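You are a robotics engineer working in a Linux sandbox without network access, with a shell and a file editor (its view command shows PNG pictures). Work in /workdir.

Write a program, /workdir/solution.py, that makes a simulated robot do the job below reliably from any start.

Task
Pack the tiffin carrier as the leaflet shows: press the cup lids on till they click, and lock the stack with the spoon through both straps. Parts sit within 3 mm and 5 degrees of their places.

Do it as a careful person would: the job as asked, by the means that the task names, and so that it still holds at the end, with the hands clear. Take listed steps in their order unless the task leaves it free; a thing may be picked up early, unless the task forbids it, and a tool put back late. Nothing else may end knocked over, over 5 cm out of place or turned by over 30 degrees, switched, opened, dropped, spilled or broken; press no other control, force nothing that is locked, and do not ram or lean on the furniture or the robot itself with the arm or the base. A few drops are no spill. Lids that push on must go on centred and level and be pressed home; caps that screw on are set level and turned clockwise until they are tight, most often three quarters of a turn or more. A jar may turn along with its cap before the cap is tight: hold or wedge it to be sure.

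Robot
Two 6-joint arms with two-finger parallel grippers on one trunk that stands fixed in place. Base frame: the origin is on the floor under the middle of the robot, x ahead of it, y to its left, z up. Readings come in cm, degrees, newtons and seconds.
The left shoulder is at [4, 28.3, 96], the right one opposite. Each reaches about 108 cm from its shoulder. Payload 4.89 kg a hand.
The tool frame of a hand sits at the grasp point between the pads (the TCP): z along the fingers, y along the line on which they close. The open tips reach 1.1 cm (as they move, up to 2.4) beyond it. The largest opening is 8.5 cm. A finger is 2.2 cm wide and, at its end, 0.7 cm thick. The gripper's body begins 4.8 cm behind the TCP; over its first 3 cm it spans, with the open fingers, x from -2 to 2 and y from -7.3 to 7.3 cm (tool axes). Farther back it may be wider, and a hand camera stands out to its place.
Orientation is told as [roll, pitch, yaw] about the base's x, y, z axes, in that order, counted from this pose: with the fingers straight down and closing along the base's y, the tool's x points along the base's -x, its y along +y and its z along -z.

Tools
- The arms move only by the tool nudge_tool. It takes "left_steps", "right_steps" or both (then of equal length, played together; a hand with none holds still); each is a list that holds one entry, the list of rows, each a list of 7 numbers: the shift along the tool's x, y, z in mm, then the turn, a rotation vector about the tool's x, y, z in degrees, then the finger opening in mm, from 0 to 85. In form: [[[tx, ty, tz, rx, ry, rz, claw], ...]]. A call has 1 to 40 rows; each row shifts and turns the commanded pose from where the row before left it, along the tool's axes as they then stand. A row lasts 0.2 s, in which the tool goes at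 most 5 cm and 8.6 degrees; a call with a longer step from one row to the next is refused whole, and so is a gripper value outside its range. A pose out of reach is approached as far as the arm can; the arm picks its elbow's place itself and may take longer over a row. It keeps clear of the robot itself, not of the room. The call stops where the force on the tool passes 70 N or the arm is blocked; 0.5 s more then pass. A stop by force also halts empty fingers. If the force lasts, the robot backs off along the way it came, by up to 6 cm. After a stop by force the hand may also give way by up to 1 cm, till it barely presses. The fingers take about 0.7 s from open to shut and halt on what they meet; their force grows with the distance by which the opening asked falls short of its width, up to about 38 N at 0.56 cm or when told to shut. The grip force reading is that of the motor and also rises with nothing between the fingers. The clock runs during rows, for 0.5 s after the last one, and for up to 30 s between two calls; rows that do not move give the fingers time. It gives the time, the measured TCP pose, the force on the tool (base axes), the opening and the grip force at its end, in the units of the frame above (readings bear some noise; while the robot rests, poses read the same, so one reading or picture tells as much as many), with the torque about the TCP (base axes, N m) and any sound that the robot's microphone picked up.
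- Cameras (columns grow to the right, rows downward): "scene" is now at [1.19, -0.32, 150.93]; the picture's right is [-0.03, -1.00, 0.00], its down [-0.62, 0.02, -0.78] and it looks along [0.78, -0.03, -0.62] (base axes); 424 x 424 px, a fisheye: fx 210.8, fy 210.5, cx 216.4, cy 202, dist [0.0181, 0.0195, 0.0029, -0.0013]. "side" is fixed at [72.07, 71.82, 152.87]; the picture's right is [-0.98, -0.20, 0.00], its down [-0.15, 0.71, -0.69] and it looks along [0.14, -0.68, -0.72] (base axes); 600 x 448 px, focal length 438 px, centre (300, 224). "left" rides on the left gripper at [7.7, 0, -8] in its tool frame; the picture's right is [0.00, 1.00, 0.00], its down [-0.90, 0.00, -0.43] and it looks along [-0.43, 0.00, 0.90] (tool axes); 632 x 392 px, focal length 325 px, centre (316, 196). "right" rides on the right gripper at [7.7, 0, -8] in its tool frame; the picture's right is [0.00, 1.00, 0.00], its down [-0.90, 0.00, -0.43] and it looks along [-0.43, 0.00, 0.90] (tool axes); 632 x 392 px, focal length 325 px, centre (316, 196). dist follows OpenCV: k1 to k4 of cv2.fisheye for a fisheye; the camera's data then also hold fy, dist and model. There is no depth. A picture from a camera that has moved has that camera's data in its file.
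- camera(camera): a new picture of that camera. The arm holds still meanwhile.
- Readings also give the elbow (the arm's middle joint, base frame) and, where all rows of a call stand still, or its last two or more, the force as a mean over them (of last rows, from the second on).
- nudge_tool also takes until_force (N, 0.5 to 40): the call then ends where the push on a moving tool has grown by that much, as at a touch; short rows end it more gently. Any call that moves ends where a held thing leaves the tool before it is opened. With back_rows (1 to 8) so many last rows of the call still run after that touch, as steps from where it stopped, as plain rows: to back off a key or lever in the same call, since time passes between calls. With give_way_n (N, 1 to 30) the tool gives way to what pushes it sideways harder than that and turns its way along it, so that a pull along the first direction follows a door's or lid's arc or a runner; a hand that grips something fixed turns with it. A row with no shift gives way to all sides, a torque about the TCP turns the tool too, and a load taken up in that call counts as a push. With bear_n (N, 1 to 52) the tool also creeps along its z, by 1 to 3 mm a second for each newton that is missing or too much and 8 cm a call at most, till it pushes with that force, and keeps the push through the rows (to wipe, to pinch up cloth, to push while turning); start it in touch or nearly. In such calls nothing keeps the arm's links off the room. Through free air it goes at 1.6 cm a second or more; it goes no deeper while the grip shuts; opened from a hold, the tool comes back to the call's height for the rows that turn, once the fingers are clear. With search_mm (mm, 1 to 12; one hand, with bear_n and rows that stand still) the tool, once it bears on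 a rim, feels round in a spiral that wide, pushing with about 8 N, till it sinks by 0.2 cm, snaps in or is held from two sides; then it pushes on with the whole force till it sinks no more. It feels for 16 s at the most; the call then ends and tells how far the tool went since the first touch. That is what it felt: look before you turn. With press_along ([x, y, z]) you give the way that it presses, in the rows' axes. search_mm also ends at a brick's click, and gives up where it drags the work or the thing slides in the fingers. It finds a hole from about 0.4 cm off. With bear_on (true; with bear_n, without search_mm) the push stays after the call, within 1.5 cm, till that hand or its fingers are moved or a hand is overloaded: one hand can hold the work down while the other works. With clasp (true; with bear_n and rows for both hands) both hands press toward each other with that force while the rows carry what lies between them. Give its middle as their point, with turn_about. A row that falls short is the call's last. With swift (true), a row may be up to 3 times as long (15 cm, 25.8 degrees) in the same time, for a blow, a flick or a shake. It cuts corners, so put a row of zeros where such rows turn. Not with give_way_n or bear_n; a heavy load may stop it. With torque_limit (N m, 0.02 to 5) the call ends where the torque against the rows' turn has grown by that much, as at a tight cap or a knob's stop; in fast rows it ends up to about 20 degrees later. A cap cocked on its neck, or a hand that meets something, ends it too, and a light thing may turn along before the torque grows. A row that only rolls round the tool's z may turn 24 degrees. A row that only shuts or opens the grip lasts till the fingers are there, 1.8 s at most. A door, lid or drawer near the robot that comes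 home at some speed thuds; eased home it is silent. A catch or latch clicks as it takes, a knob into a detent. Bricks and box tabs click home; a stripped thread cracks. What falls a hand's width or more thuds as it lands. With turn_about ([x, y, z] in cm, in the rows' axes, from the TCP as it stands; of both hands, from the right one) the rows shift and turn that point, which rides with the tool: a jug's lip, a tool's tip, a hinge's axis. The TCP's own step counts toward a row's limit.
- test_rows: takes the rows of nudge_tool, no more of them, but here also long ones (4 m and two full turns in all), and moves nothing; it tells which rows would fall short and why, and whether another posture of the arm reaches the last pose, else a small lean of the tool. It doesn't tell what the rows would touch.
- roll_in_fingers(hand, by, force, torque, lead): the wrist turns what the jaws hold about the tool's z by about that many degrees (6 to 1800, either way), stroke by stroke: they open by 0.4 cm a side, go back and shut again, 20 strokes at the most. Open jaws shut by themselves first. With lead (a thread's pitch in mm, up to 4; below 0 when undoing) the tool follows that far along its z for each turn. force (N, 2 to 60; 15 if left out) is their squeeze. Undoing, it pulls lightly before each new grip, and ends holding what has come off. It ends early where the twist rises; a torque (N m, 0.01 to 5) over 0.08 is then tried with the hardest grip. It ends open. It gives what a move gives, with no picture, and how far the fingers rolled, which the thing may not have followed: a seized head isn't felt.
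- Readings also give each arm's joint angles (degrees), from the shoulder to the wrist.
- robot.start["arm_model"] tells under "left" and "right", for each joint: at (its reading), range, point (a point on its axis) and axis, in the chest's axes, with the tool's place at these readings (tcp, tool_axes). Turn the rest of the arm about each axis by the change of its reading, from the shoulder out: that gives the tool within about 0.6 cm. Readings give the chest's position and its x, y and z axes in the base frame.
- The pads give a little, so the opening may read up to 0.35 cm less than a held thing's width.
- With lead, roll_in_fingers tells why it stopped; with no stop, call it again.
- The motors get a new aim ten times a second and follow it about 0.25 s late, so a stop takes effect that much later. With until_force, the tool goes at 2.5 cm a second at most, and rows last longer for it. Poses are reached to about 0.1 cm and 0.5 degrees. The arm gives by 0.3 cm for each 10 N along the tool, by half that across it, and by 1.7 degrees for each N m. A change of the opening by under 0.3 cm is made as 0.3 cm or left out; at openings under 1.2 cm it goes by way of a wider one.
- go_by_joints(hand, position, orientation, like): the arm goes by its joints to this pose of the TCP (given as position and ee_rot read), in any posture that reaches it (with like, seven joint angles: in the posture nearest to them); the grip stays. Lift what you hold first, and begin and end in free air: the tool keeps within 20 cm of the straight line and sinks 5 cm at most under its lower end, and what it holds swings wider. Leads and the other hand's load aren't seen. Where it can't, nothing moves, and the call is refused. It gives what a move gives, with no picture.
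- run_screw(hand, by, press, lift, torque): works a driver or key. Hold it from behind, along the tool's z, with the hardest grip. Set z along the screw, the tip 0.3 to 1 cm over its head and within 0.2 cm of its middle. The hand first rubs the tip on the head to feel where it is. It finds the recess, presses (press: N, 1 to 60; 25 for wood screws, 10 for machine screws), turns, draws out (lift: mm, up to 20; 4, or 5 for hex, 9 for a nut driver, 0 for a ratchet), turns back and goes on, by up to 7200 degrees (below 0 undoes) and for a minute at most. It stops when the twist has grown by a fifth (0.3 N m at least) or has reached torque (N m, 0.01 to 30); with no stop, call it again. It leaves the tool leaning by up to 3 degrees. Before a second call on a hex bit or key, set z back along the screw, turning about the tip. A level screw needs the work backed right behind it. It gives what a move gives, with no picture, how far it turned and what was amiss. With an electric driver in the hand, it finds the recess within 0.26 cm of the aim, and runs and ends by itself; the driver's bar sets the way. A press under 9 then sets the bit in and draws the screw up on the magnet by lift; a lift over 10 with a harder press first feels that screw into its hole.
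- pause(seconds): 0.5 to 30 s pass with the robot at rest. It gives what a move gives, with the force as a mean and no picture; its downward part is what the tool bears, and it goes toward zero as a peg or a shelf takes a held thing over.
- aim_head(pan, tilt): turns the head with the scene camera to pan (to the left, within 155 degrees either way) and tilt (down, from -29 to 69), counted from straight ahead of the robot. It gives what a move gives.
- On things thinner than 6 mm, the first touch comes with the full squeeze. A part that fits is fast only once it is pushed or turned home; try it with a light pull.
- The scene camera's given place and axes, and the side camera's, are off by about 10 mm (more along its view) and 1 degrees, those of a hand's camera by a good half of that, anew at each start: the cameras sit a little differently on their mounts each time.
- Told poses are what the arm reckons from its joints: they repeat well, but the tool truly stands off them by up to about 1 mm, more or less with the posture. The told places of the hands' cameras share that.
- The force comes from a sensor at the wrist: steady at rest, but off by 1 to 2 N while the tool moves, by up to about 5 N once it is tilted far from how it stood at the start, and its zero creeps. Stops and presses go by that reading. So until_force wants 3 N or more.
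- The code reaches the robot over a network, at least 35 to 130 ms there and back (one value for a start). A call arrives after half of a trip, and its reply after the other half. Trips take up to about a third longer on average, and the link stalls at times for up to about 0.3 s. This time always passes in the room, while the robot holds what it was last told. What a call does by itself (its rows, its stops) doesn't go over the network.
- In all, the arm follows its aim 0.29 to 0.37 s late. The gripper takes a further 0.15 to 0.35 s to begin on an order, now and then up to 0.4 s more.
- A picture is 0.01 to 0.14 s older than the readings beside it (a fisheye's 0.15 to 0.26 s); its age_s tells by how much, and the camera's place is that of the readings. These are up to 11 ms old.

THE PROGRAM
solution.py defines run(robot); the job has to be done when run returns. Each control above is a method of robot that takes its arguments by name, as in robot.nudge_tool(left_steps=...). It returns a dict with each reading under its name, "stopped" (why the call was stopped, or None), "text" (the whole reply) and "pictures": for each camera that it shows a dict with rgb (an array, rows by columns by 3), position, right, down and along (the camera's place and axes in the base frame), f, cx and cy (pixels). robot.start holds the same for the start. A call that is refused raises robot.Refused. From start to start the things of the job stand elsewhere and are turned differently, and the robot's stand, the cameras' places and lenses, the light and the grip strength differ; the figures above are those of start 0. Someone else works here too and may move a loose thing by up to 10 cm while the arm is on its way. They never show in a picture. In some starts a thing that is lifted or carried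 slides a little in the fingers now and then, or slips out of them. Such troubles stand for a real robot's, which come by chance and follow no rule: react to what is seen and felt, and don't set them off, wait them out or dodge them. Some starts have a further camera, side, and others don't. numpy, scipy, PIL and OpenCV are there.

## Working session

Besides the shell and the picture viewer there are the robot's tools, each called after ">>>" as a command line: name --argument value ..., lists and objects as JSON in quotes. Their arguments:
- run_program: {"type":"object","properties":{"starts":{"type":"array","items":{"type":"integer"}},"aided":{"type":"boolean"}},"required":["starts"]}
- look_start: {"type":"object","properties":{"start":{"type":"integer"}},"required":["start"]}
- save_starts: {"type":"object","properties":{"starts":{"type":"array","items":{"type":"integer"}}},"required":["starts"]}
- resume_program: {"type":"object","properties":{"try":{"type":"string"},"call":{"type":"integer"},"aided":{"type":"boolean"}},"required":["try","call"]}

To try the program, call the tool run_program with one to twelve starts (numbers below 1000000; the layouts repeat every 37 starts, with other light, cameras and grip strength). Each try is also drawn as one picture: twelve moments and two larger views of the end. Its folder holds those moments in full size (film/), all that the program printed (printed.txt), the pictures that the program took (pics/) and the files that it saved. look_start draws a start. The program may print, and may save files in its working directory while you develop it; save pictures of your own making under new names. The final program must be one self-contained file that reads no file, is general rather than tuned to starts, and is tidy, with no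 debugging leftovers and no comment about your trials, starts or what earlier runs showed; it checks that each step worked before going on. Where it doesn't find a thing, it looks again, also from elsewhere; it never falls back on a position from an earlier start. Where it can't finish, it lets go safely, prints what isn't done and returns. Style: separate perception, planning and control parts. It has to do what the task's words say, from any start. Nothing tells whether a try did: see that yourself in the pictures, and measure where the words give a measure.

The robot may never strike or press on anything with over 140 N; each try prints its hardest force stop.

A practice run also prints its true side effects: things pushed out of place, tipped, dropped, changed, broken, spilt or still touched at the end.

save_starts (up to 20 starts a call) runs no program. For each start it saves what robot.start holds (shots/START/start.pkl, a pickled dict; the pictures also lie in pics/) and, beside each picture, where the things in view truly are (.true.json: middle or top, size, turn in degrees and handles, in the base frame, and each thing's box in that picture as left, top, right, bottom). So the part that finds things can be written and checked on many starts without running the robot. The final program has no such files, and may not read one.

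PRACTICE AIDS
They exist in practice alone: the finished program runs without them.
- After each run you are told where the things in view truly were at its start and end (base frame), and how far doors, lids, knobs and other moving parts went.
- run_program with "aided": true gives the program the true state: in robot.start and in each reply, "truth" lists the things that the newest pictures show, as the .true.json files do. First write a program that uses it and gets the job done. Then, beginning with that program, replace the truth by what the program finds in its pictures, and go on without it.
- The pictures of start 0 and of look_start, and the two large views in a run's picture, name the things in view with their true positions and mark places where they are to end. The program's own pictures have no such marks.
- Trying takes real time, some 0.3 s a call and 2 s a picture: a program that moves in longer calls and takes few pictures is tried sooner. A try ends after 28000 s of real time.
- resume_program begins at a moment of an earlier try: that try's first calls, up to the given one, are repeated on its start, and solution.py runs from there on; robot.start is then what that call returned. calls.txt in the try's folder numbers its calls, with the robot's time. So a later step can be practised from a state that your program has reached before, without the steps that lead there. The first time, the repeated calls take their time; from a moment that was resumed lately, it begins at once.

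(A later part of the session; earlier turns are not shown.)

```bash
cd /workdir; sed -n 150,268p src/p2_models.py | cut -c1-190; grep -n -i "spoon" src_022/p4_planning.py | cut -c1-200
```

```text
def lid_shape():
    edges = [circle(2.46, 0.7), circle(0.48, 2.2, 12),
             outline(1.0 * UP, 2.0 * UP, 0.7, 0.3), circle(0.7, 1.95, 12)]
    solids = [Ring(0, 1.9, 0, 0.5), Ring(0, 2.45, 0.5, 0.72), Ring(0, 0.7, 0.72, 1.97),
              Ring(0, 0.5, 1.9, 2.2)]
    return Shape("lid", edges, solids, leans=[25, 38, 51], patch=circle(1.7, 0.75), least_score=0.42)


def divider_shape():
    edges, solids = [circle(0.6, 3.6, 12), outline(2 * UP, 3.6 * UP, 0.63, 0.4)], [Ring(0, 0.63, 0, 3.6)]
    for angle, y in itertools.product((90, 210, 330), (-0.12, 0.12)):
        side = polyline([(0.7, y, 2), (5.65, y, 2), (5.65, y, 0), (0.7, y, 0)])
        edges.append(moved(turned(UP, angle), side))
    solids += [Box((0, -0.12, 0), (5.65, 0.12, 2), turned(UP, angle)) for angle in (90, 210, 330)]
    return Shape("divider", edges, solids, period=120, leans=[20], least_score=0.4)


def dumpling_shape():
    edges = [edge(np.tile(1.8 * UP, (40, 1)), heading(np.arange(40) * 9.0), 2.0)]
    solids = [Ring(0, 0.7, 0, 3.6), Ring(0, 1.5, 0.65, 2.95), Ring(0, 1.85, 1.3, 2.3)]
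    return Shape("dumpling", edges, solids, patch=circle(0.7, 3.6), food=True)


def frame_shape():
    edges = [circle(6.27, 0.95), circle(5.82, 0.95), circle(6.25, 0)]
    solids = [Ring(0, 6.25, 0, 0.4), Ring(5.82, 6.25, 0, 0.95)]
    for sign in (-1, 1):
        for x in (6.25 * sign, 6.55 * sign):
            edges.append(polyline([(x, -1, 1), (x, -1, 17.9), (x, -0.55, 18.5), (x, 0.55, 18.5),
                                   (x, 1, 17.9), (x, 1, 1)], 0.7))
        solids.append(Box((6.4 * sign - 0.15, -1, 0), (6.4 * sign + 0.15, 1, 18.5)))
    return Shape("frame", edges, solids, period=180, rests=[0],
                 doubts=[turned(UP, angle) for angle in range(0, 180, 4)], least_score=0.42)


def handle_shape():
    along_x = pose([0, 0, 4.7]) @ turned(Y, 90)
    edges = [rectangle(-7.4, 7.4, -1.7, 1.7, 0.3), outline((-3, 0, 4.7), (3, 0, 4.7), 0.8),
             *(rectangle(x - 0.22, x + 0.22, -1.15, 1.15, 0.3) for x in (-6.4, 6.4))]
    solids = [Box((-7.4, -1.7, 0), (7.4, 1.7, 0.3)), Ring(0, 0.8, -3, 3, along_x)]
    return Shape("handle", edges, solids, period=180, rests=(0, 1.6, 2.4), least_score=0.5)


def spoon_shape():
    angles = np.linspace(-150, 150, 24)
    bowl = edge(heading(angles) * [2.2, 1.6, 0] + [BOWL, 0, 0.3], heading(angles + 90) * [2.2, 1.6, 0])
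    stem = polyline([(6.4, -0.5, 0.3), (-9.55, -0.5, 0.3), (TIP, -0.15, 0.3), (TIP, 0.15, 0.3),
                     (-9.55, 0.5, 0.3), (6.4, 0.5, 0.3)])
    solids = [Box((TIP, -0.5, 0), (6.4, 0.5, 0.3)), Ring(0, 1.6, 0, 0.3, pose(BOWL * X))]
    return Shape("spoon", [stem, bowl], solids, period=360, rests=(0.3, 1.9, 2.8), least_score=0.58,
                 doubts=[level_pose(shift * X, yaw) for shift in steps(-6, 6, 0.5) for yaw in (0, 180)])


def board_shape(depth, width):
    x, y = depth / 2, width / 2
    board = Shape("board", [rectangle(-x, x, -y, y, BOARD_THICKNESS, 1.0)],
                  [Box((-x, -y, 1.5), (x, y, BOARD_THICKNESS))], period=180, rests=[0],
                  doubts=[pose(shift * way) for shift in steps(-3, 3, 0.4) for way in (X, Y)])
    board.surface = rectangle(-x, x, -y, y, BOARD_THICKNESS)[:, :3]
    return board


def leaflet_shape():
    """A wall just in front of the leaflet, which leans back from behind the boards."""
    lean = turned(Y, 28)
    leaflet = Shape("leaflet", [np.zeros((0, 7))], [Box((0, -30, 0), (0.3, 30, 33), lean)])
    leaflet.surface = apply(lean, grid([0.0], steps(-30, 30, 1.5), steps(0, 33, 1.5)).reshape(-1, 3))
    return leaflet


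def joined(name, base, top, seat, **options):
    """The shape of base with top fixed to it at the pose seat."""
    solids = [replace(solid, frame=seat @ solid.frame) for solid in top.solids]
    return Shape(name, [base.edges, moved(seat, top.edges)], [*base.solids, *solids], **options)


FRAME, CUP, LID, DIVIDER = frame_shape(), cup_shape(), lid_shape(), divider_shape()
DUMPLING, HANDLE, SPOON = dumpling_shape(), handle_shape(), spoon_shape()
DEEP_TIN = tin_shape("deep tin", 6.0, (5.7, 0.45))
BREAD_TIN = tin_shape("flatbread tin", 3.6, (5.56, 1.1))
COVER = tin_shape("cover", 2.0, (5.7, 0.45))
LID_SEAT = pose(2.55 * UP)
CLOSED_CUP = joined("closed cup", CUP, LID, LID_SEAT)
BOARDS, LEAFLET = (board_shape(32.4, 30), board_shape(30, 30)), leaflet_shape()


@dataclass(eq=False)
class Part:
    shape: Shape
    pose: np.ndarray
    score: float = 0.0  # how well the pictures bore this pose out, from 0 to 1
    redness: float = 0.0  # of a cup's relish

    @property
    def place(self):
        return place_of(self.pose)

    @property
    def middle(self):
        return apply(self.pose, self.shape.height / 2 * UP)

    @property
    def surface(self):
        return apply(self.pose, self.shape.surface)

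    def hides(self, eye, points):
        back = inverse(self.pose)
        eye, points = apply(back, eye), apply(back, points)
        return np.any([solid.hides(eye, points) for solid in self.shape.solids], axis=0)


# The robot. MOUNT is the pose of a hand's camera in the tool frame.

ARM_BASE = {"left": np.array([6.0, 42.0, 96.0]), "right": np.array([6.0, -42.0, 96.0])}
MOUNT = pose([7.7, 0, -8]) @ turned(Y, -25.486) @ turned(UP, 90)
WIDE_OPEN = 8.5
SHORTEST_REACH, LONGEST_REACH, WIDEST_ROLL, WRIST_RADIUS = 24.0, 79.3, 168, 7.0


26:LOCK = Step("spoon", SPOON, pose([2.27, 0, 16.85]))
37:SMALL_PARTS = [*[CUP, LID, DUMPLING] * 3, DIVIDER, HANDLE, SPOON]
79:    SPOON: Grip((4.1, 0, -0.55), 1.0, 2.0, 2.0, (-22,), sways=either_way(0, 5, 10, 15, 20), yaws=(180,),
81:    THREADED_SPOON: Grip((8.62, 0, -0.9), 3.2, 4.8, 4.4, either_way(0, 22), yaws=(0, 180), spins=(0,)),
91:BEFORE_PLATE, THREADED = 16.4, 2.0  # how far short of its seat the spoon is before and after threading
285:    if inside and shape is SPOON:
```

```bash
cd /workdir; python3 dev/show.py 029_start4 717 719 2>&1 | tail -2; cat dev/show.py | head -30; ls runs/029_start4/pics | tail -3
```

```text
# show.py RUN i j k ... : hand views with the true parts drawn on them
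exec(open('/workdir/dev/data2.py').read())
run='/workdir/runs/'+sys.argv[1]; log,S,idx,view=load2(run)
raw='raw' in sys.argv; ims=[]
for a in sys.argv[2:]:
    if a=='raw': continue
    v=view(min(idx,key=lambda i:abs(i-int(a)))); im=draw(v,[] if raw else v.truth)
    cv2.putText(im,str(v.index),(5,20),0,.6,(0,255,255),2); ims.append(im)
while len(ims)%2: ims.append(0*ims[0])
cv2.imwrite('/workdir/pics/m1.png',np.vstack([np.hstack(ims[i:i+2]) for i in range(0,len(ims),2)]))
939_left.png
942_left.json
942_left.png
```

```bash
cd /workdir; python3 dev/show.py 029_start4 717 719 736 739 raw
```

```text
(no output)
```

View /workdir/pics/m1.png

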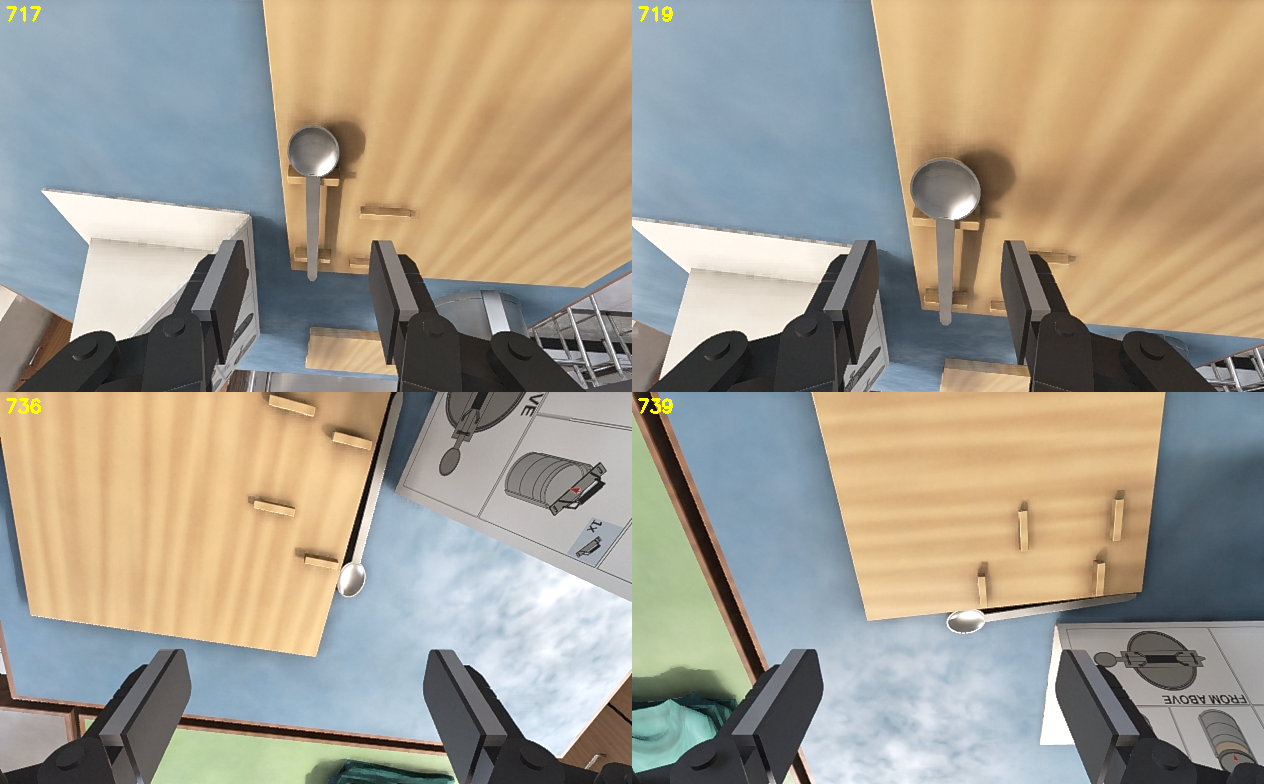

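```bash
cd /workdir; sed -n '/^def leeway/,$p' src/p3_perception.py | cut -c1-170; sed -n '/^def posture/,/^$/p;/^class Posture/,/^$/p' src/p2_models.py
```

```text
def leeway(shape, across=2.0, height=2.0, tilt=20.0, yaw=20.0):
    """How far a fit may stray from its first guess, along and about the part's own axes."""
    return np.array([across, across, height, tilt, tilt, yaw if shape.period else 0.01])


def fit(part, views, freedom, others=(), slack=0.4, pivot=np.eye(4)):
    """The part at the pose near its present one that best suits the edges in the views.

    The freedom counts along and about the axes of pivot, a pose in the part's own frame.
    """
    part = replace(part)
    guess, stiffness = part.pose @ pivot, np.diag(np.asarray(freedom, float) ** -2)
    schedule = np.geomspace(slack, 0.06, 4 + int(2 * np.log2(slack / 0.06)))
    for round_, spread in enumerate(schedule):
        if round_ in (0, len(schedule) // 2):
            seen = [(view, visible_samples(part, view, others)) for view in views]
            seen = [(view, chosen) for view, chosen in seen if chosen.sum() >= 8]
        samples, here = moved(part.pose, part.shape.edges), part.pose @ pivot
        matches = [match_edges(view, samples[chosen], spread) for view, chosen in seen]
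        normal, pull = stiffness.copy(), stiffness @ step_of(inverse(here) @ guess)
        for match in matches:
            J = match.jacobian(here)
            weighted = J.T * match.weights * max(1.0, spread / 0.1) ** 2
            normal += weighted @ J
            pull += weighted @ match.offsets
        part.pose = nudged(here, np.linalg.solve(normal, pull)) @ inverse(pivot)
    count = sum(len(match.quality) for match in matches)
    part.score = sum(match.quality.sum() for match in matches) / (count + 10)
    return part


def distance_between(a, b):
    """The farthest that a point of one pose of a part is from the same point of another."""
    return norm(a.surface - b.surface).max()


def settled(part, heights):
    """The part laid level at one of these heights, if it lies nearly so; else None."""
    levels = [replace(part, pose=shifted(aligned(part.pose, UP), (z - part.place[2]) * UP)) for z in heights]
    return next((level for level in levels if distance_between(level, part) < 0.45), None)


def seen_in_hand(held, view):
    """The held part as the view shows it. It may have slid down or swung between the pads."""
    pads = pose((fingertip(view.width) - 0.5) * UP)

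    def tried(freedom, slide=0.0, swing=0.0):
        in_tool = pads @ pose(slide * UP) @ turned(Y, swing) @ inverse(pads) @ held.pose
        return fit(replace(held, pose=view.tool @ in_tool), [view], freedom,
                   slack=0.3, pivot=inverse(in_tool) @ pads)

    if held.shape is DUMPLING:  # too round to be measured from one side
        return replace(held, pose=view.tool @ held.pose)
    steady, loose = tried([0.3, 0.1, 0.001, 0.01, 0.01, 3.0]), [0.4, 0.1, 0.4, 2.0, 5.0, 3.0]
    slid = tried(loose)
    if slid.score < 0.45:
        others = [tried(loose, slide, swing) for slide in (0, 0.6, 1.2) for swing in range(-30, 31, 6)]
        slid = max([slid, *others], key=lambda part: part.score + 0.1 * (part is slid))
    return slid if distance_between(slid, steady) > 0.25 and slid.score > steady.score + 0.08 else steady


def pad_matches(view, slack):
    return match_edges(view, moved(view.tool, pad_edges(view.width)[0]), slack)


def calibrate_by_pads(views):
    """Find the camera's place on the hand from the pads, which stand still in all its views."""
    brightness = np.mean([np.log(view.rgb.sum(2) + 10) for view in views], axis=0)
    samples, brighter = (array[::3] for array in pad_edges(views[0].width))
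    sides = [apply(inverse(MOUNT), samples[:, :3] + sign * brighter) for sign in (1, -1)]
    shifts = grid(*[steps(-2.0, 2.0, 0.08)] * 2, steps(-4.0, 4.0, 0.1)).reshape(-1, 3)
    contrast = []
    for some in np.array_split(shifts, 16):
        light, dark = (sample(brightness, views[0].pixels(side - some[:, None])) for side in sides)
        contrast.append((np.clip(light - dark, -0.4, 0.4) * (np.minimum(light, dark) > 0)).mean(1))
    views[0].lens.correction = pose(shifts[np.concatenate(contrast).argmax()])
    calibrate(views, [], slack=0.12)


def calibrate(views, parts, slack=0.5):
    """Adjust the lens of the views till they agree on the pads and on the parts."""
    lens = views[0].lens
    stiffness = np.diag(np.repeat([1.0, 0.7 if parts else 0.01], 3) ** -2)
    for spread in np.geomspace(slack, 0.06, 9):
        parts = [fit(part, views, leeway(part.shape), slack=spread) for part in parts]
        normal, pull = stiffness.copy(), stiffness @ step_of(lens.correction)
        for view in views:
            match = pad_matches(view, min(spread, 0.1))
            J = match.jacobian(view.camera)
            weighted = J.T * match.quality / (2 * len(views))
            normal += weighted @ J
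            pull += weighted @ match.offsets
        for part in parts:
            joint, joint_pull = np.diag([*np.zeros(6), *leeway(part.shape) ** -2]), np.zeros(12)
            for view in views:
                chosen = visible_samples(part, view)
                if chosen.sum() >= 8:
                    match = match_edges(view, moved(part.pose, part.shape.edges[chosen]), spread)
                    J = np.hstack([match.jacobian(view.camera), match.jacobian(part.pose)])
                    joint += J.T * match.weights @ J
                    joint_pull += J.T * match.weights @ match.offsets
            coupling = joint[:6, 6:] @ np.linalg.inv(joint[6:, 6:])
            normal += joint[:6, :6] - coupling @ joint[6:, :6]
            pull += joint_pull[:6] - coupling @ joint_pull[6:]
        lens.correction = nudged(lens.correction, -np.linalg.solve(normal, pull))
        for view in views:
            view.mask_fingers()


class EdgeVolume:
    """The edges of several views, traced back into a block of space over the table."""

    CELL = 0.3

    def __init__(self, views, centre, half_size, height):
        self.count = int(half_size / self.CELL)
        self.origin = centre @ pose([-self.count * self.CELL, -self.count * self.CELL, 0])
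        side, levels = 2 * self.count + 1, int(height / self.CELL) + 2
        total = np.zeros((levels, side, side, 7), np.float32)
        for view in views:
            forms = self.edge_forms(view, 0.25 * view.focal / norm(place_of(view.camera) - place_of(centre)))
            to_camera = inverse(view.camera) @ self.origin
            pinhole = np.array([[view.focal, 0, view.centre[0]], [0, view.focal, view.centre[1]], [0, 0, 1]])
            for level in range(levels):
                cells = np.column_stack([to_camera[:3, 1] * self.CELL, to_camera[:3, 0] * self.CELL,
                                         apply(to_camera, level * self.CELL * UP)])
                total[level] += cv2.warpPerspective(forms, pinhole @ cells, (side, side),
                                                    flags=cv2.INTER_NEAREST | cv2.WARP_INVERSE_MAP)
        forms = total[..., :6] / np.maximum(total[..., 6:], min(3, len(views)))
        self.forms = np.ascontiguousarray(np.moveaxis(forms, -1, 1))

    def edge_forms(self, view, blur):
        """For each pixel, a quadratic form that is high for a direction along the edge seen there."""
        xx, xy, yy = np.moveaxis(view.gradient, -1, 0)
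        energy, angle = np.hypot(xx - yy, 2 * xy), np.arctan2(2 * xy, xx - yy) / 2
        size = 100 * np.sqrt(np.minimum(energy, 9e4))
        thin = cv2.Canny(np.int16(size * np.cos(angle)), np.int16(size * np.sin(angle)), 40, 40, L2gradient=True)
        v, u = np.nonzero(thin * view.free)
        rays = np.column_stack([(np.column_stack([u, v]) - view.centre) / view.focal, np.ones(len(u))])
        across = unit(np.cross(rays, heading(np.degrees(angle[v, u]) + 90)))
        along = unit(np.cross(across, rays))
        axes = view.camera[:3, :3].T @ self.origin[:3, :3]
        strength = 2.5 * blur * energy[v, u] / (energy[v, u] + 1)
        forms = np.zeros((*thin.shape, 7), np.float32)
        forms[v, u, :6] = strength[:, None] * (self.products(along @ axes) - self.products(across @ axes))
        forms = cv2.GaussianBlur(forms, (0, 0), blur)
        forms[..., 6] = view.free
        return forms

    @staticmethod
    def products(v):
        return v[:, [0, 1, 2, 0, 0, 1]] * v[:, [0, 1, 2, 1, 2, 2]] * [1, 1, 1, 2 ** 0.5, 2 ** 0.5, 2 ** 0.5]

    def sweep(self, shape, stance):
        """How well the shape's top edges match at each cell, if it stands like this over the cell."""
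        samples, eye = moved(stance, shape.edges), 1000 * UP
        points = edge_points(samples, eye)
        cells = np.round(points / self.CELL).astype(int)
        usable = ~Part(shape, stance).hides(eye, points) & (abs(samples[:, 5]) < 0.8)
        chosen = np.nonzero(usable & (cells[:, 2] >= 0) & (cells[:, 2] < len(self.forms)))[0]
        chosen = chosen[::len(chosen) // 40 + 1]
        side = 2 * self.count + 1
        score = np.zeros((side, side), np.float32)
        for (i, j, level), factors in zip(cells[chosen], self.products(samples[chosen, 3:6])):
            target = score[max(0, -i):side - max(0, i), max(0, -j):side - max(0, j)]
            for form, factor in zip(self.forms[level], np.float32(factors / len(chosen))):
                if abs(factor) > 0.003:
                    target += factor * form[max(0, i):side + min(0, i), max(0, j):side + min(0, j)]
        return score

    def guesses(self, shape, stances, count, known):
        """The most likely poses of the shape, each at a different spot and none on a known part."""
        scores = np.array([self.sweep(shape, stance) for stance in stances])
        best, found = scores.max(0), []
        for part in known:
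            plan = apply(inverse(self.origin) @ part.pose, part.shape.surface)[:, 1::-1] / self.CELL
            cv2.fillConvexPoly(best, cv2.convexHull(np.int32(plan)), -1.0)
        for _ in range(count):
            i, j = np.unravel_index(best.argmax(), best.shape)
            cv2.circle(best, (int(j), int(i)), int(1.2 / self.CELL), -1.0, -1)
            stance = stances[scores[:, i, j].argmax()]
            found.append(self.origin @ shifted(stance, self.CELL * np.array([i, j, 0])))
        return found


def stances_of(shape):
    """The ways in which the shape may lie level, and those in which it may hang over an edge."""
    yaws = np.arange(0, shape.period, 50 / shape.radius) if shape.period else [0]
    level = [level_pose(height * UP, yaw) for height in shape.rests for yaw in yaws]
    leaning = []
    for lean, way, yaw in itertools.product(shape.leans, range(0, 360, 45), yaws):
        T = turned(heading(way), lean) @ turned(UP, yaw)
        leaning.append(shifted(T, -apply(T, shape.surface)[:, 2].min() * UP))
    return level, leaning


def overlap(a, b):
    """The share of the smaller part's plan that the other part covers."""
    plans = [set(map(tuple, np.round(part.surface[:, :2]))) for part in (a, b)]
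    return len(plans[0] & plans[1]) / min(map(len, plans))


def patch_colour(part, views):
    """The colour of the part's top, or None if no view shows it."""
    points = apply(part.pose, part.shape.patch[:, :3])
    colours = np.vstack([sample(view.rgb, view.project(points)[None])[0][view.shows(points, [part])]
                         for view in views])
    return np.median(colours, axis=0) + 4 if len(colours) else None


def looks_right(part, views):
    """Food must be coloured and steel must be grey."""
    if part.shape.patch is None:
        return True
    colour = patch_colour(part, views)
    if colour is None:
        return False
    saturation = np.log(colour.max() / colour.min())
    return saturation > 0.5 if part.shape.food else saturation < 0.5


def refined(shape, guess, views, known):
    """The part that a rough guess leads to."""
    def support(T):
        return sum(match_edges(view, moved(T, shape.edges), 0.3).quality.sum() for view in views)

    part = Part(shape, guess)
    if shape.doubts:
        part = fit(part, views, leeway(shape, tilt=0.01), known, slack=0.5)
        part.pose = max((part.pose @ doubt for doubt in shape.doubts), key=support)
    return fit(part, views, leeway(shape), known, slack=0.5)


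def find_parts(wanted, views, centre, half_size, known=(), tolerance=0.5, height=9):
    """Look for the wanted shapes within half_size of centre, a pose on the table top.

    The plain cases are taken first; what is missing then is sought in the space that is left.
    """
    volume = EdgeVolume(views, centre, half_size, height)
    found, missing = [], list(wanted)
    for thorough in (False, True):
        candidates = []
        for shape in dict.fromkeys(missing):
            count = missing.count(shape) + (7 if thorough else 3)
            least = shape.least_score if thorough else max(shape.least_score, 0.55)
            for stances in filter(None, stances_of(shape)[:1 + thorough]):
                for guess in volume.guesses(shape, stances, count, [*known, *found]):
                    part = refined(shape, guess, views, [*known, *found])
                    hovering = min(abs(part.surface[:, 2].min() - place_of(centre)[2] - np.array([0, *shape.rests])))
                    if part.score > least and hovering < tolerance and looks_right(part, views):
                        candidates.append(part)
        for part in sorted(candidates, key=lambda part: (part.shape is DUMPLING, -part.score)):
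            if part.shape in missing and all(overlap(part, other) < 0.3 for other in [*known, *found]):
                found.append(part)
                missing.remove(part.shape)
    for cup in (part for part in found if part.shape is CUP):
        red, green, _ = patch_colour(cup, views)
        cup.redness = np.log(red / green)
    return found


def colours_at(picture, points):
    """What any camera's picture shows at these points, and whether they are in the picture."""
    axes = np.array([picture[key] for key in ("right", "down", "along")]).T
    local = (points - picture["position"]) @ axes
    if "dist" in picture:
        radius = norm(local[..., :2]) + 1e-9
        angle = np.arctan2(radius, local[..., 2])
        scale = angle * np.polyval([*picture["dist"][::-1], 1], angle ** 2) / radius
    else:
        scale = 1 / np.maximum(local[..., 2], 1e-3)
    focal = np.array([picture["f"], picture.get("fy", picture["f"])])
    pixels = focal * scale[..., None] * local[..., :2] + [picture["cx"] - 0.5, picture["cy"] - 0.5]
    inside = (pixels >= 0) & (pixels < np.array(picture["rgb"].shape[1::-1]) - 1)
    return sample(np.float32(picture["rgb"]), pixels), inside.all(-1) & (local[..., 2] > 0)


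def warmth_at(pictures, points):
    """From -1 for blue to 1 for the colour of wood."""
    total, count = 0.0, 0.0
    for picture in pictures:
        rgb, seen = colours_at(picture, points)
        total += seen * np.clip(2 * np.log((rgb[..., 0] + 8) / (rgb[..., 2] + 8)), -1, 1)
        count += seen
    return np.float32(total / np.maximum(count, 1))


def best_match(pictures, poses, span, pattern):
    """The score and the pose, within span of one of the poses, at which a warmth pattern fits best."""
    spans = [np.arange(-span - size // 2, span + size // 2 + 1) for size in pattern.shape]
    cells, results = grid(*spans, [0])[:, :, 0], []
    for T in poses:
        scores = cv2.matchTemplate(warmth_at(pictures, apply(T, cells)), np.float32(pattern), cv2.TM_CCORR)
        i, j = np.unravel_index(scores.argmax(), scores.shape)
        results.append((scores.max() / abs(pattern).sum(), T @ pose([i - span, j - span, 0])))
    return max(results, key=lambda result: result[0])


def find_boards(pictures):
    """The two wooden boards, right one first, as parts with a score."""
    x, y = np.moveaxis(abs(grid(np.arange(-19, 20), np.arange(-54, 55))), -1, 0)
    pair = np.where(np.maximum(x, abs(y - BOARD_SPACING / 2)) <= BOARD_SIZE / 2, 1.0, -1.0)
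    single = np.where(np.maximum(x, y) <= BOARD_SIZE / 2, 0.6, -1.0)[:, 35:-35]
    ahead = pose([80, 0, TABLE_HEIGHT + BOARD_THICKNESS])
    _, middle = best_match(pictures, [turned(UP, yaw) @ ahead for yaw in range(-90, 91, 3)], 45, pair)
    boards = []
    for shape, offset in zip(BOARDS, (-BOARD_SPACING / 2, BOARD_SPACING / 2)):
        poses = [middle @ level_pose(offset * Y, yaw) for yaw in range(-12, 13)]
        score, top = best_match(pictures, poses, 7, single)
        boards.append(Part(shape, shifted(top, -BOARD_THICKNESS * UP), score))
    return boards
class Posture:
    reach: float  # from the shoulder to the forearm's end
    roll: float  # of the last joint
    swing: float  # of the first joint
    wrist: np.ndarray  # middles of balls that enclose the wrist and the forearm's end

def posture(side, tool):
    """How the arm stands, elbow up, with its tool at this pose."""
    offset = 13.4 if side == "right" else -13.4
    wrist = place_of(tool) - 24.2 * tool[:3, 2]
    outward = wrist - ARM_BASE[side]
    swing = bearing(outward) - np.degrees(np.arcsin(np.clip(offset / norm(outward[:2]), -1, 1)))
    across = heading(swing + 90)
    link = unit(np.cross(tool[:3, 2], across))
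    forearm_end = wrist - 10 * link - offset * across
    roll = np.degrees(np.arctan2(tool[:3, 1] @ link, -tool[:3, 0] @ link))
    balls = np.array([wrist, wrist - 10 * link, forearm_end])
    return Posture(norm(forearm_end - ARM_BASE[side]), roll, swing, balls)
```

```bash
cd /workdir; awk '/PICK spoon/{f=1} f' runs/029_start11/out.txt | sed -n 12,50p | cut -c1-170; python3 dev/show.py 029_start11 704 706 714 709 
```

```text
[740]    now missing [] spoon s0.88 tilt 0.3/5 err [0.18 0.51 0.71] yaw -1.3
[740]   stock
[740] PICK spoon [ 93.38 -29.99  77.61] right slant 26 merit 1.30 t=953 sim=1579
[745]    follow 2 True spoon s0.70 tilt 1.4/5 err [-0.03 -0.96  0.63] yaw 0.1 raw s0.70 z 77.53 t 1.4
Setback: the fingers didn't close on the spoon.
[758]    stack 3 stack s0.55 tilt 0.0/0 err [ 0.02 -0.07  0.13] yaw 0.3
[758] look over [ 93.23 -40.98  79.25] ['spoon']
[770]    now missing [] spoon s0.86 tilt 5.5/5 err [0.06 0.02 0.05] yaw 0.4
[770]   stock
[770] PICK spoon [ 93.26 -30.48  76.95] right slant 26 merit -0.05 t=974 sim=1631
[776]    follow 2 True spoon s0.86 tilt 5.4/5 err [0.05 0.01 0.04] yaw 0.4 raw s0.86 z 76.94 t 5.4
[783]    held spoon s0.56 tilt 0.2/4 err [ 0.07 -0.12  0.09] yaw -0.7 moved [ 0.11  0.03  0.   -0.    0.    0.09]
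[785]    held spoon s0.72 tilt 0.3/3 err [ 0.05 -0.09  0.06] yaw -0.7 moved [ 0.01  0.01  0.   -0.    0.    0.08]
[785]    stack 1 stack s0.49 tilt 0.0/0 err [-0.02  0.07 -0.02] yaw 0.3
[787]    thread hit True short [ 0.04 -1.61 -0.13] F [ 0.9 -2.4 -1. ]
[789]    thread hit True short [ 0.02 -0.87 -0.01] F [ 0.8 -2.6 -1.6]
[791]    thread hit True short [-0.02 -1.65 -0.02] F [ 1.3 -2.5 -1.5]
[793]    thread hit True short [-0.05 -0.85  0.01] F [ 0.5 -2.5 -1.4]
[795]    thread hit True short [ 0.   -1.63 -0.03] F [ 0.7 -1.9 -1.2]
[797]    thread hit True short [ 0.04 -0.84  0.09] F [ 0.6 -3.  -1.5]
[799]    thread hit True short [-0.03 -1.62 -0.05] F [ 0.4 -2.8 -0.8]
[801]    thread hit True short [ 0.05 -1.59 -0.06] F [ 0.9 -1.6 -1. ]
[803]    thread hit True short [ 0.04 -0.85  0.06] F [ 0.8 -2.1 -0.8]
[805]    thread hit True short [ 0.06 -1.61 -0.04] F [ 0.8 -2.4 -1.3]
[807]    thread hit True short [-0.05 -0.84  0.04] F [ 0.7 -2.1 -1. ]
[809]    thread hit True short [ 0.1  -1.62 -0.09] F [ 0.6 -2.4 -1.1]
[811]    thread hit True short [ 0.03 -0.8   0.05] F [ 0.8 -2.8 -0.8]
[813]    thread hit True short [-0.05 -1.56 -0.06] F [ 0.3 -1.8 -1. ]
[815]    thread hit True short [-0.07 -0.76  0.08] F [ 0.5 -2.1 -1.2]
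[817]    thread hit True short [ 0.04 -0.71 -0.12] F [ 0.6 -2.1 -1. ]
[819]    thread hit True short [-0.11 -0.68 -0.03] F [ 0.4 -1.8 -1.4]
[821]    thread hit True short [ 0.01 -0.68  0.09] F [ 1.1 -2.4 -1.2]
[823]    thread hit True short [-0.06 -1.43 -0.08] F [ 0.9 -1.9 -1.2]
[825]    thread hit True short [-0.05 -0.63  0.08] F [ 1.2 -1.6 -1.3]
[827]    thread hit True short [ 0.04 -1.4  -0.08] F [ 0.6 -2.1 -1.2]
Setback: the spoon won't go through the straps.
Traceback (most recent call last):
  File "solution.py", line 1957, in run
    try: _run(_R)
```

View /workdir/pics/m1.png

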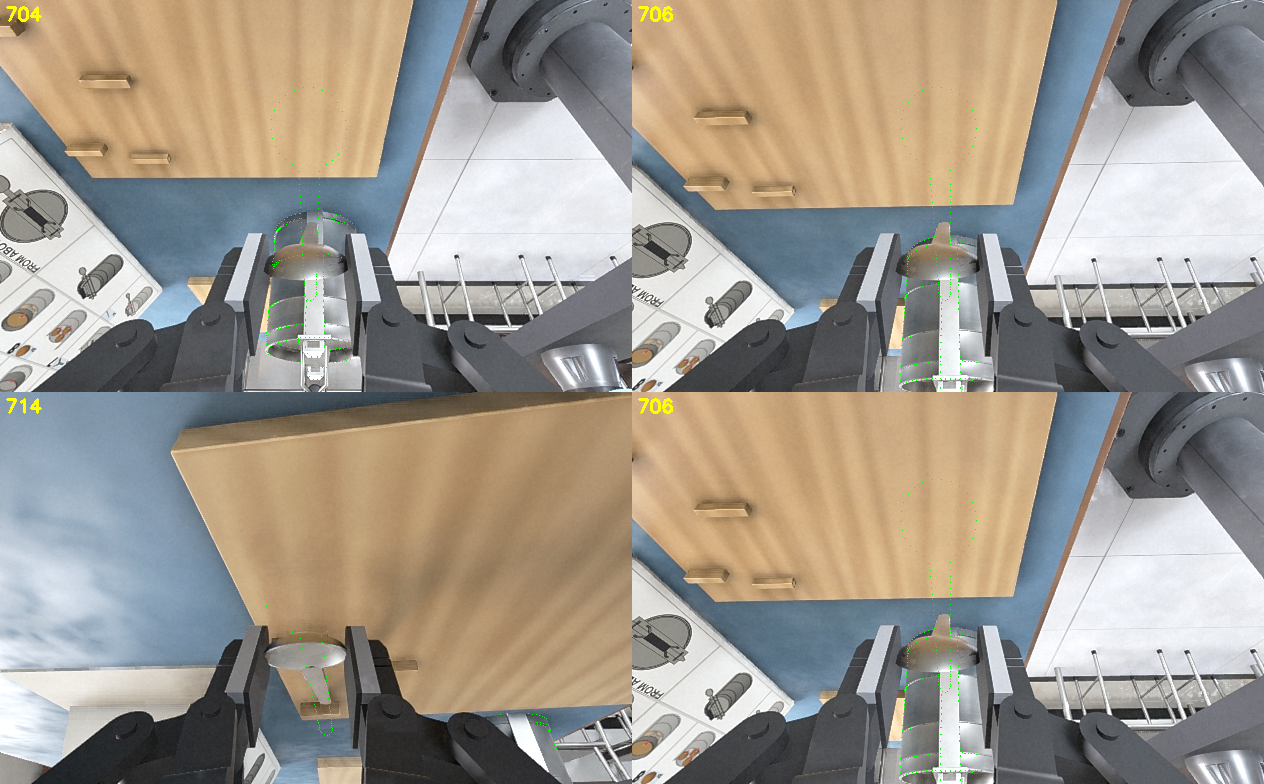

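```bash
cd /workdir; grep -B12 -A3 "hand touched" runs/029_start12/out.txt | cut -c1-170; echo; sed -n '/PICK cup/,$p' runs/029_start22/out.txt | grep -v "held\|stock" | head -50 | cut -c1-150; for s in 1 4 10 11; do echo == $s; grep -B4 -A2 "hand touched" runs/029_start$s/out.txt | cut -c1-150 | head -24; done
```

```text
[441]    lowered 0.04 miss [0.08 0.01 0.04] F [-0.14 -0.71  0.71] w 3.75
[451]    stack 3 stack s0.58 tilt 0.0/0 err [-0.02  0.14  0.13] yaw -0.4
[451]   SEAT divider s0.65 off [-0.07  0.08 -0.04] tilt 0.3 yaw 0.7 misfit 0.36 true [-0.11  0.03  0.  ] 0
[451]   SEAT dumpling 1 s0.60 off [ 0.05 -0.03 -0.  ] tilt 0.0 yaw -0.0 misfit 0.19 true [-0.01 -0.05 -0.1 ] 0
[451]   SEAT dumpling 2 s0.58 off [-0.11  0.05 -0.  ] tilt 0.0 yaw 0.0 misfit 0.40 true [-0.2   0.04 -0.1 ] 0
[451]   SEAT dumpling 3 s0.58 off [-0.06  0.08 -0.  ] tilt 0.0 yaw -0.0 misfit 0.34 true [-0.18 -0.01 -0.1 ] 0
[451]   stock
[451]   stock
[451] PICK flatbread tin [99.47 37.2  75.67] left slant 0 merit 1.57 t=650 sim=1025
[458]    follow 2 True flatbread tin s0.66 tilt 16.7/17 err [ 0.1  -0.38  0.13] raw s0.66 z 75.63 t 16.7
[466]    held flatbread tin s0.57 tilt 0.1/1 err [ 0.11 -0.01  0.16] moved [-0.    0.04  0.    0.   -0.   -0.03]
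[466]    stack 1 stack s0.49 tilt 0.0/0 err [0.09 0.18 0.14] yaw -0.4
Setback: the hand touched something.
Traceback (most recent call last):
  File "solution.py", line 1957, in run
    try: _run(_R)

[145] PICK cup [ 71.29 -49.    75.6 ] right slant 8 merit -0.03 t=240 sim=300
[150]    follow 2 True cup s0.64 tilt 0.0/0 err [ 0.04  0.01 -0.  ] raw s0.65 z 75.57 t 0.2
[158]    stack 1 stack s0.53 tilt 0.0/0 err [ 0.1  -0.03  0.2 ] yaw -0.2
[161]    stack 2 stack s0.49 tilt 0.0/0 err [ 0.11 -0.    0.1 ] yaw -0.2
[164]    lowered -0.00 miss [ 0.01  0.03 -0.  ] F [ 0.3 -0.8  0.6] w 4.69
[178]    stack 3 stack s0.48 tilt 0.0/0 err [ 0.13 -0.16  0.1 ] yaw 0.0
[178]   SEAT green relish s0.71 off [ 0.04 -0.04 -0.05] tilt 0.2 yaw -0.0 misfit 0.19 true [ 0.12 -0.    0.  ] 0
[178] PICK cup [ 70.08 -22.85  75.12] right slant 0 merit 1.68 t=324 sim=376
[184]    follow 2 True cup s0.71 tilt 33.0/32 err [ 0.08 -0.86  0.17] raw s0.71 z 75.07 t 33.0
[195]    lowered -0.05 miss [ 0.05 -0.05 -0.05] F [ 0.7 -1.3  0.6] w 4.69
Setback: the cup had to be put where it can be gripped.
[208]    stack 3 stack s0.50 tilt 0.0/0 err [ 0.13 -0.18  0.1 ] yaw 0.0
[208]   SEAT green relish s0.74 off [ 0.04  0.   -0.05] tilt 0.8 yaw 0.0 misfit 0.17 true [ 0.12 -0.    0.  ] 0
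[208] look over [74.91 -7.31 86.95] []
[218]    now missing [] cup s0.65 tilt 0.0/0 err [ 0.02 -0.09 -0.  ]
[218] PICK cup [74.52 -7.49 74.  ] right slant 0 merit 1.68 t=393 sim=469
[223]    follow 2 True cup s0.78 tilt 0.0/0 err [ 0.03 -0.08 -0.  ] raw s0.79 z 73.96 t 0.2
[232]    lowered 0.01 miss [-0.03 -0.03  0.01] F [ 0.2 -1.2  0.7] w 4.69
Setback: the cup had to be put where it can be gripped.
[245]    stack 3 stack s0.50 tilt 0.0/0 err [ 0.13 -0.16  0.1 ] yaw 0.1
[245]   SEAT green relish s0.74 off [ 0.06 -0.02 -0.06] tilt 0.5 yaw -0.0 misfit 0.20 true [ 0.12 -0.    0.  ] 0
[245] look over [74.64 -7.4  86.98] []
[255]    now missing [] cup s0.66 tilt 0.0/0 err [ 0.04 -0.01 -0.  ]
[255] PICK cup [74.54 -7.41 74.  ] right slant 0 merit 1.68 t=454 sim=555
[260]    follow 2 True cup s0.76 tilt 0.0/0 err [ 0.04 -0.01 -0.  ] raw s0.76 z 73.98 t 0.2
[269]    lowered 0.05 miss [0.02 0.06 0.05] F [ 0.5 -1.2  0.7] w 4.69
Setback: the cup had to be put where it can be gripped.
[282]    stack 3 stack s0.50 tilt 0.0/0 err [ 0.14 -0.16  0.09] yaw 0.0
[282]   SEAT green relish s0.73 off [ 0.05  0.01 -0.06] tilt 0.9 yaw 0.0 misfit 0.19 true [ 0.12 -0.    0.  ] 0
[282] look over [74.48 -7.41 86.93] []
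[292]    now missing [] cup s0.66 tilt 0.0/0 err [ 0.01 -0.04 -0.  ]
[292] PICK cup [74.61 -7.34 74.  ] right slant 0 merit 1.68 t=511 sim=641
[297]    follow 2 True cup s0.76 tilt 0.0/0 err [ 0.01 -0.02 -0.  ] raw s0.77 z 73.95 t 0.3
[306]    lowered -0.02 miss [ 0.    0.   -0.02] F [ 0.4 -0.8  1.3] w 4.69
Setback: the cup had to be put where it can be gripped.
[319]    stack 3 stack s0.50 tilt 0.0/0 err [ 0.14 -0.16  0.11] yaw 0.0
[319]   SEAT green relish s0.74 off [ 0.02 -0.02 -0.05] tilt 0.5 yaw 0.0 misfit 0.13 true [ 0.12 -0.    0.  ] 0
[319] look over [74.57 -7.37 86.94] []
[329]    now missing [] cup s0.65 tilt 0.0/0 err [ 0.03 -0.02 -0.  ]
[329] PICK cup [74.53 -7.42 74.  ] right slant 0 merit 1.68 t=577 sim=728
[334]    follow 2 True cup s0.76 tilt 0.0/0 err [ 0.01 -0.   -0.  ] raw s0.77 z 73.95 t 0.2
[343]    lowered 0.05 miss [0.05 0.05 0.05] F [ 0.5 -1.2  0.9] w 4.69
Setback: the cup had to be put where it can be gripped.
[356]    stack 3 stack s0.51 tilt 0.0/0 err [ 0.13 -0.16  0.09] yaw 0.1
[356]   SEAT green relish s0.71 off [ 0.04 -0.02 -0.06] tilt 0.3 yaw -0.0 misfit 0.15 true [ 0.12 -0.    0.  ] 0
[356] look over [74.51 -7.37 86.94] []
[366]    now missing [] cup s0.67 tilt 0.0/0 err [ 0.01 -0.09 -0.  ]
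[366] PICK cup [74.61 -7.29 74.  ] right slant 0 merit 1.68 t=642 sim=814
[371]    follow 2 True cup s0.77 tilt 0.0/0 err [-0.01 -0.09 -0.  ] raw s0.78 z 73.95 t 0.3
[380]    lowered -0.03 miss [-0.01 -0.01 -0.03] F [ 0.4 -1.4  1.4] w 4.69
== 1
[463] PICK flatbread tin [ 97.49 -28.03  75.6 ] right slant 0 merit 1.60 t=679 sim=1059
[468]    follow 2 True flatbread tin s0.64 tilt 0.0/0 err [ 0.1  -0.24  0.  ] raw s0.66 z 75.64 t 0.3
[476]    held flatbread tin s0.60 tilt 0.0/0 err [ 0.04 -0.08  0.01] moved [-0.07  0.04 -0.    0.    0.    0.67]
[476]    stack 1 stack s0.55 tilt 0.0/0 err [-0.12 -0.24  0.25] yaw 0.2
Setback: the hand touched something.
[483]    held flatbread tin s0.56 tilt 0.1/1 err [ 0.17 -0.21 -0.03] moved [ 0.    0.03 -0.    0.    0.   -0.07]
[486]    lowered 0.02 miss [0.06 0.06 0.02] F [-1.4 -0.3  0. ] w 0.36
== 4
[174]   SEAT green relish s0.83 off [-0.1  -0.2  -0.13] tilt 0.6 yaw 0.0 misfit 0.75 true [-0.05 -0.2   0.  ] 0
[174]   stock
[174] PICK cup [73.39 -5.87 74.82] right slant 0 merit 0.07 t=286 sim=368
[178]    follow 2 True cup s0.89 tilt 0.5/0 err [-0.07  0.13 -0.07] raw s0.89 z 74.83 t 0.5
Setback: the hand touched something.
[188]    stack 3 stack s0.60 tilt 0.0/0 err [-0.09  0.09 -0.03] yaw -0.0
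[188]   SEAT green relish s0.83 off [-0.1  -0.17 -0.17] tilt 0.3 yaw -0.0 misfit 0.66 true [-0.05 -0.2   0.  ] 0
--
[546] PICK flatbread tin [89.81 35.48 75.6 ] left slant 0 merit 1.68 t=809 sim=1228
[553]    follow 2 True flatbread tin s0.68 tilt 0.0/0 err [0.09 0.04 0.  ] raw s0.75 z 75.68 t 0.3
[561]    held flatbread tin s0.67 tilt 0.4/0 err [0.2  0.03 0.08] moved [-0.01  0.04 -0.   -0.   -0.    0.13]
[561]    stack 1 stack s0.56 tilt 0.0/0 err [ 0.07 -0.12  0.23] yaw 0.2
Setback: the hand touched something.
[568]    held flatbread tin s0.58 tilt 0.1/1 err [0.11 0.09 0.06] moved [-0.   -0.02 -0.   -0.   -0.    0.04]
[571]    lowered 0.04 miss [ 0.07 -0.02  0.04] F [ 0.9 -1.5 -0.6] w 0.44
== 10
[540] PICK flatbread tin [86.7  41.21 75.6 ] left slant 0 merit 1.68 t=749 sim=1180
[547]    follow 2 True flatbread tin s0.67 tilt 0.0/0 err [0.11 0.15 0.  ] raw s0.70 z 75.66 t 0.1
[555]    held flatbread tin s0.65 tilt 0.2/1 err [0.15 0.1  0.03] moved [-0.02  0.03  0.    0.    0.    0.25]
[555]    stack 1 stack s0.53 tilt 0.0/0 err [ 0.07 -0.06  0.3 ] yaw 0.4
Setback: the hand touched something.
[562]    held flatbread tin s0.68 tilt 0.4/1 err [ 0.11  0.15 -0.02] moved [-0.   -0.01  0.    0.    0.    0.06]
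[565]    lowered 0.04 miss [ 0.02 -0.09  0.04] F [ 0.6 -0.5 -0.6] w 0.39
== 11
[704]    held spoon s0.27 tilt 0.7 at [ 70.05 -26.14  94.46] moved [-0.37  0.09 -0.   -0.   -0.   -1.53]
[706]    held spoon s0.31 tilt 0.7 at [ 69.97 -26.65  90.84] moved [ 0.04  0.07  0.   -0.    0.   -1.05]
[706]    stack 1 stack s0.53 tilt 0.0/0 err [ 0.07  0.31 -0.11] yaw -0.2
[708]    thread hit False short [ 0.07 -0.1   0.03] F [ 0.21 -1.84 -1.21]
Setback: the hand touched something.
[714]    held spoon s0.46 tilt 11.5/14 err [0.19 0.47 0.26] yaw -2.3 moved [-0.29 -0.01  0.06  0.16 11.22  0.96]
[717]    lowered 0.76 miss [ 0.01 -0.08  0.76] F [ 1.2 -3.2 -0.7] w 3.16
```

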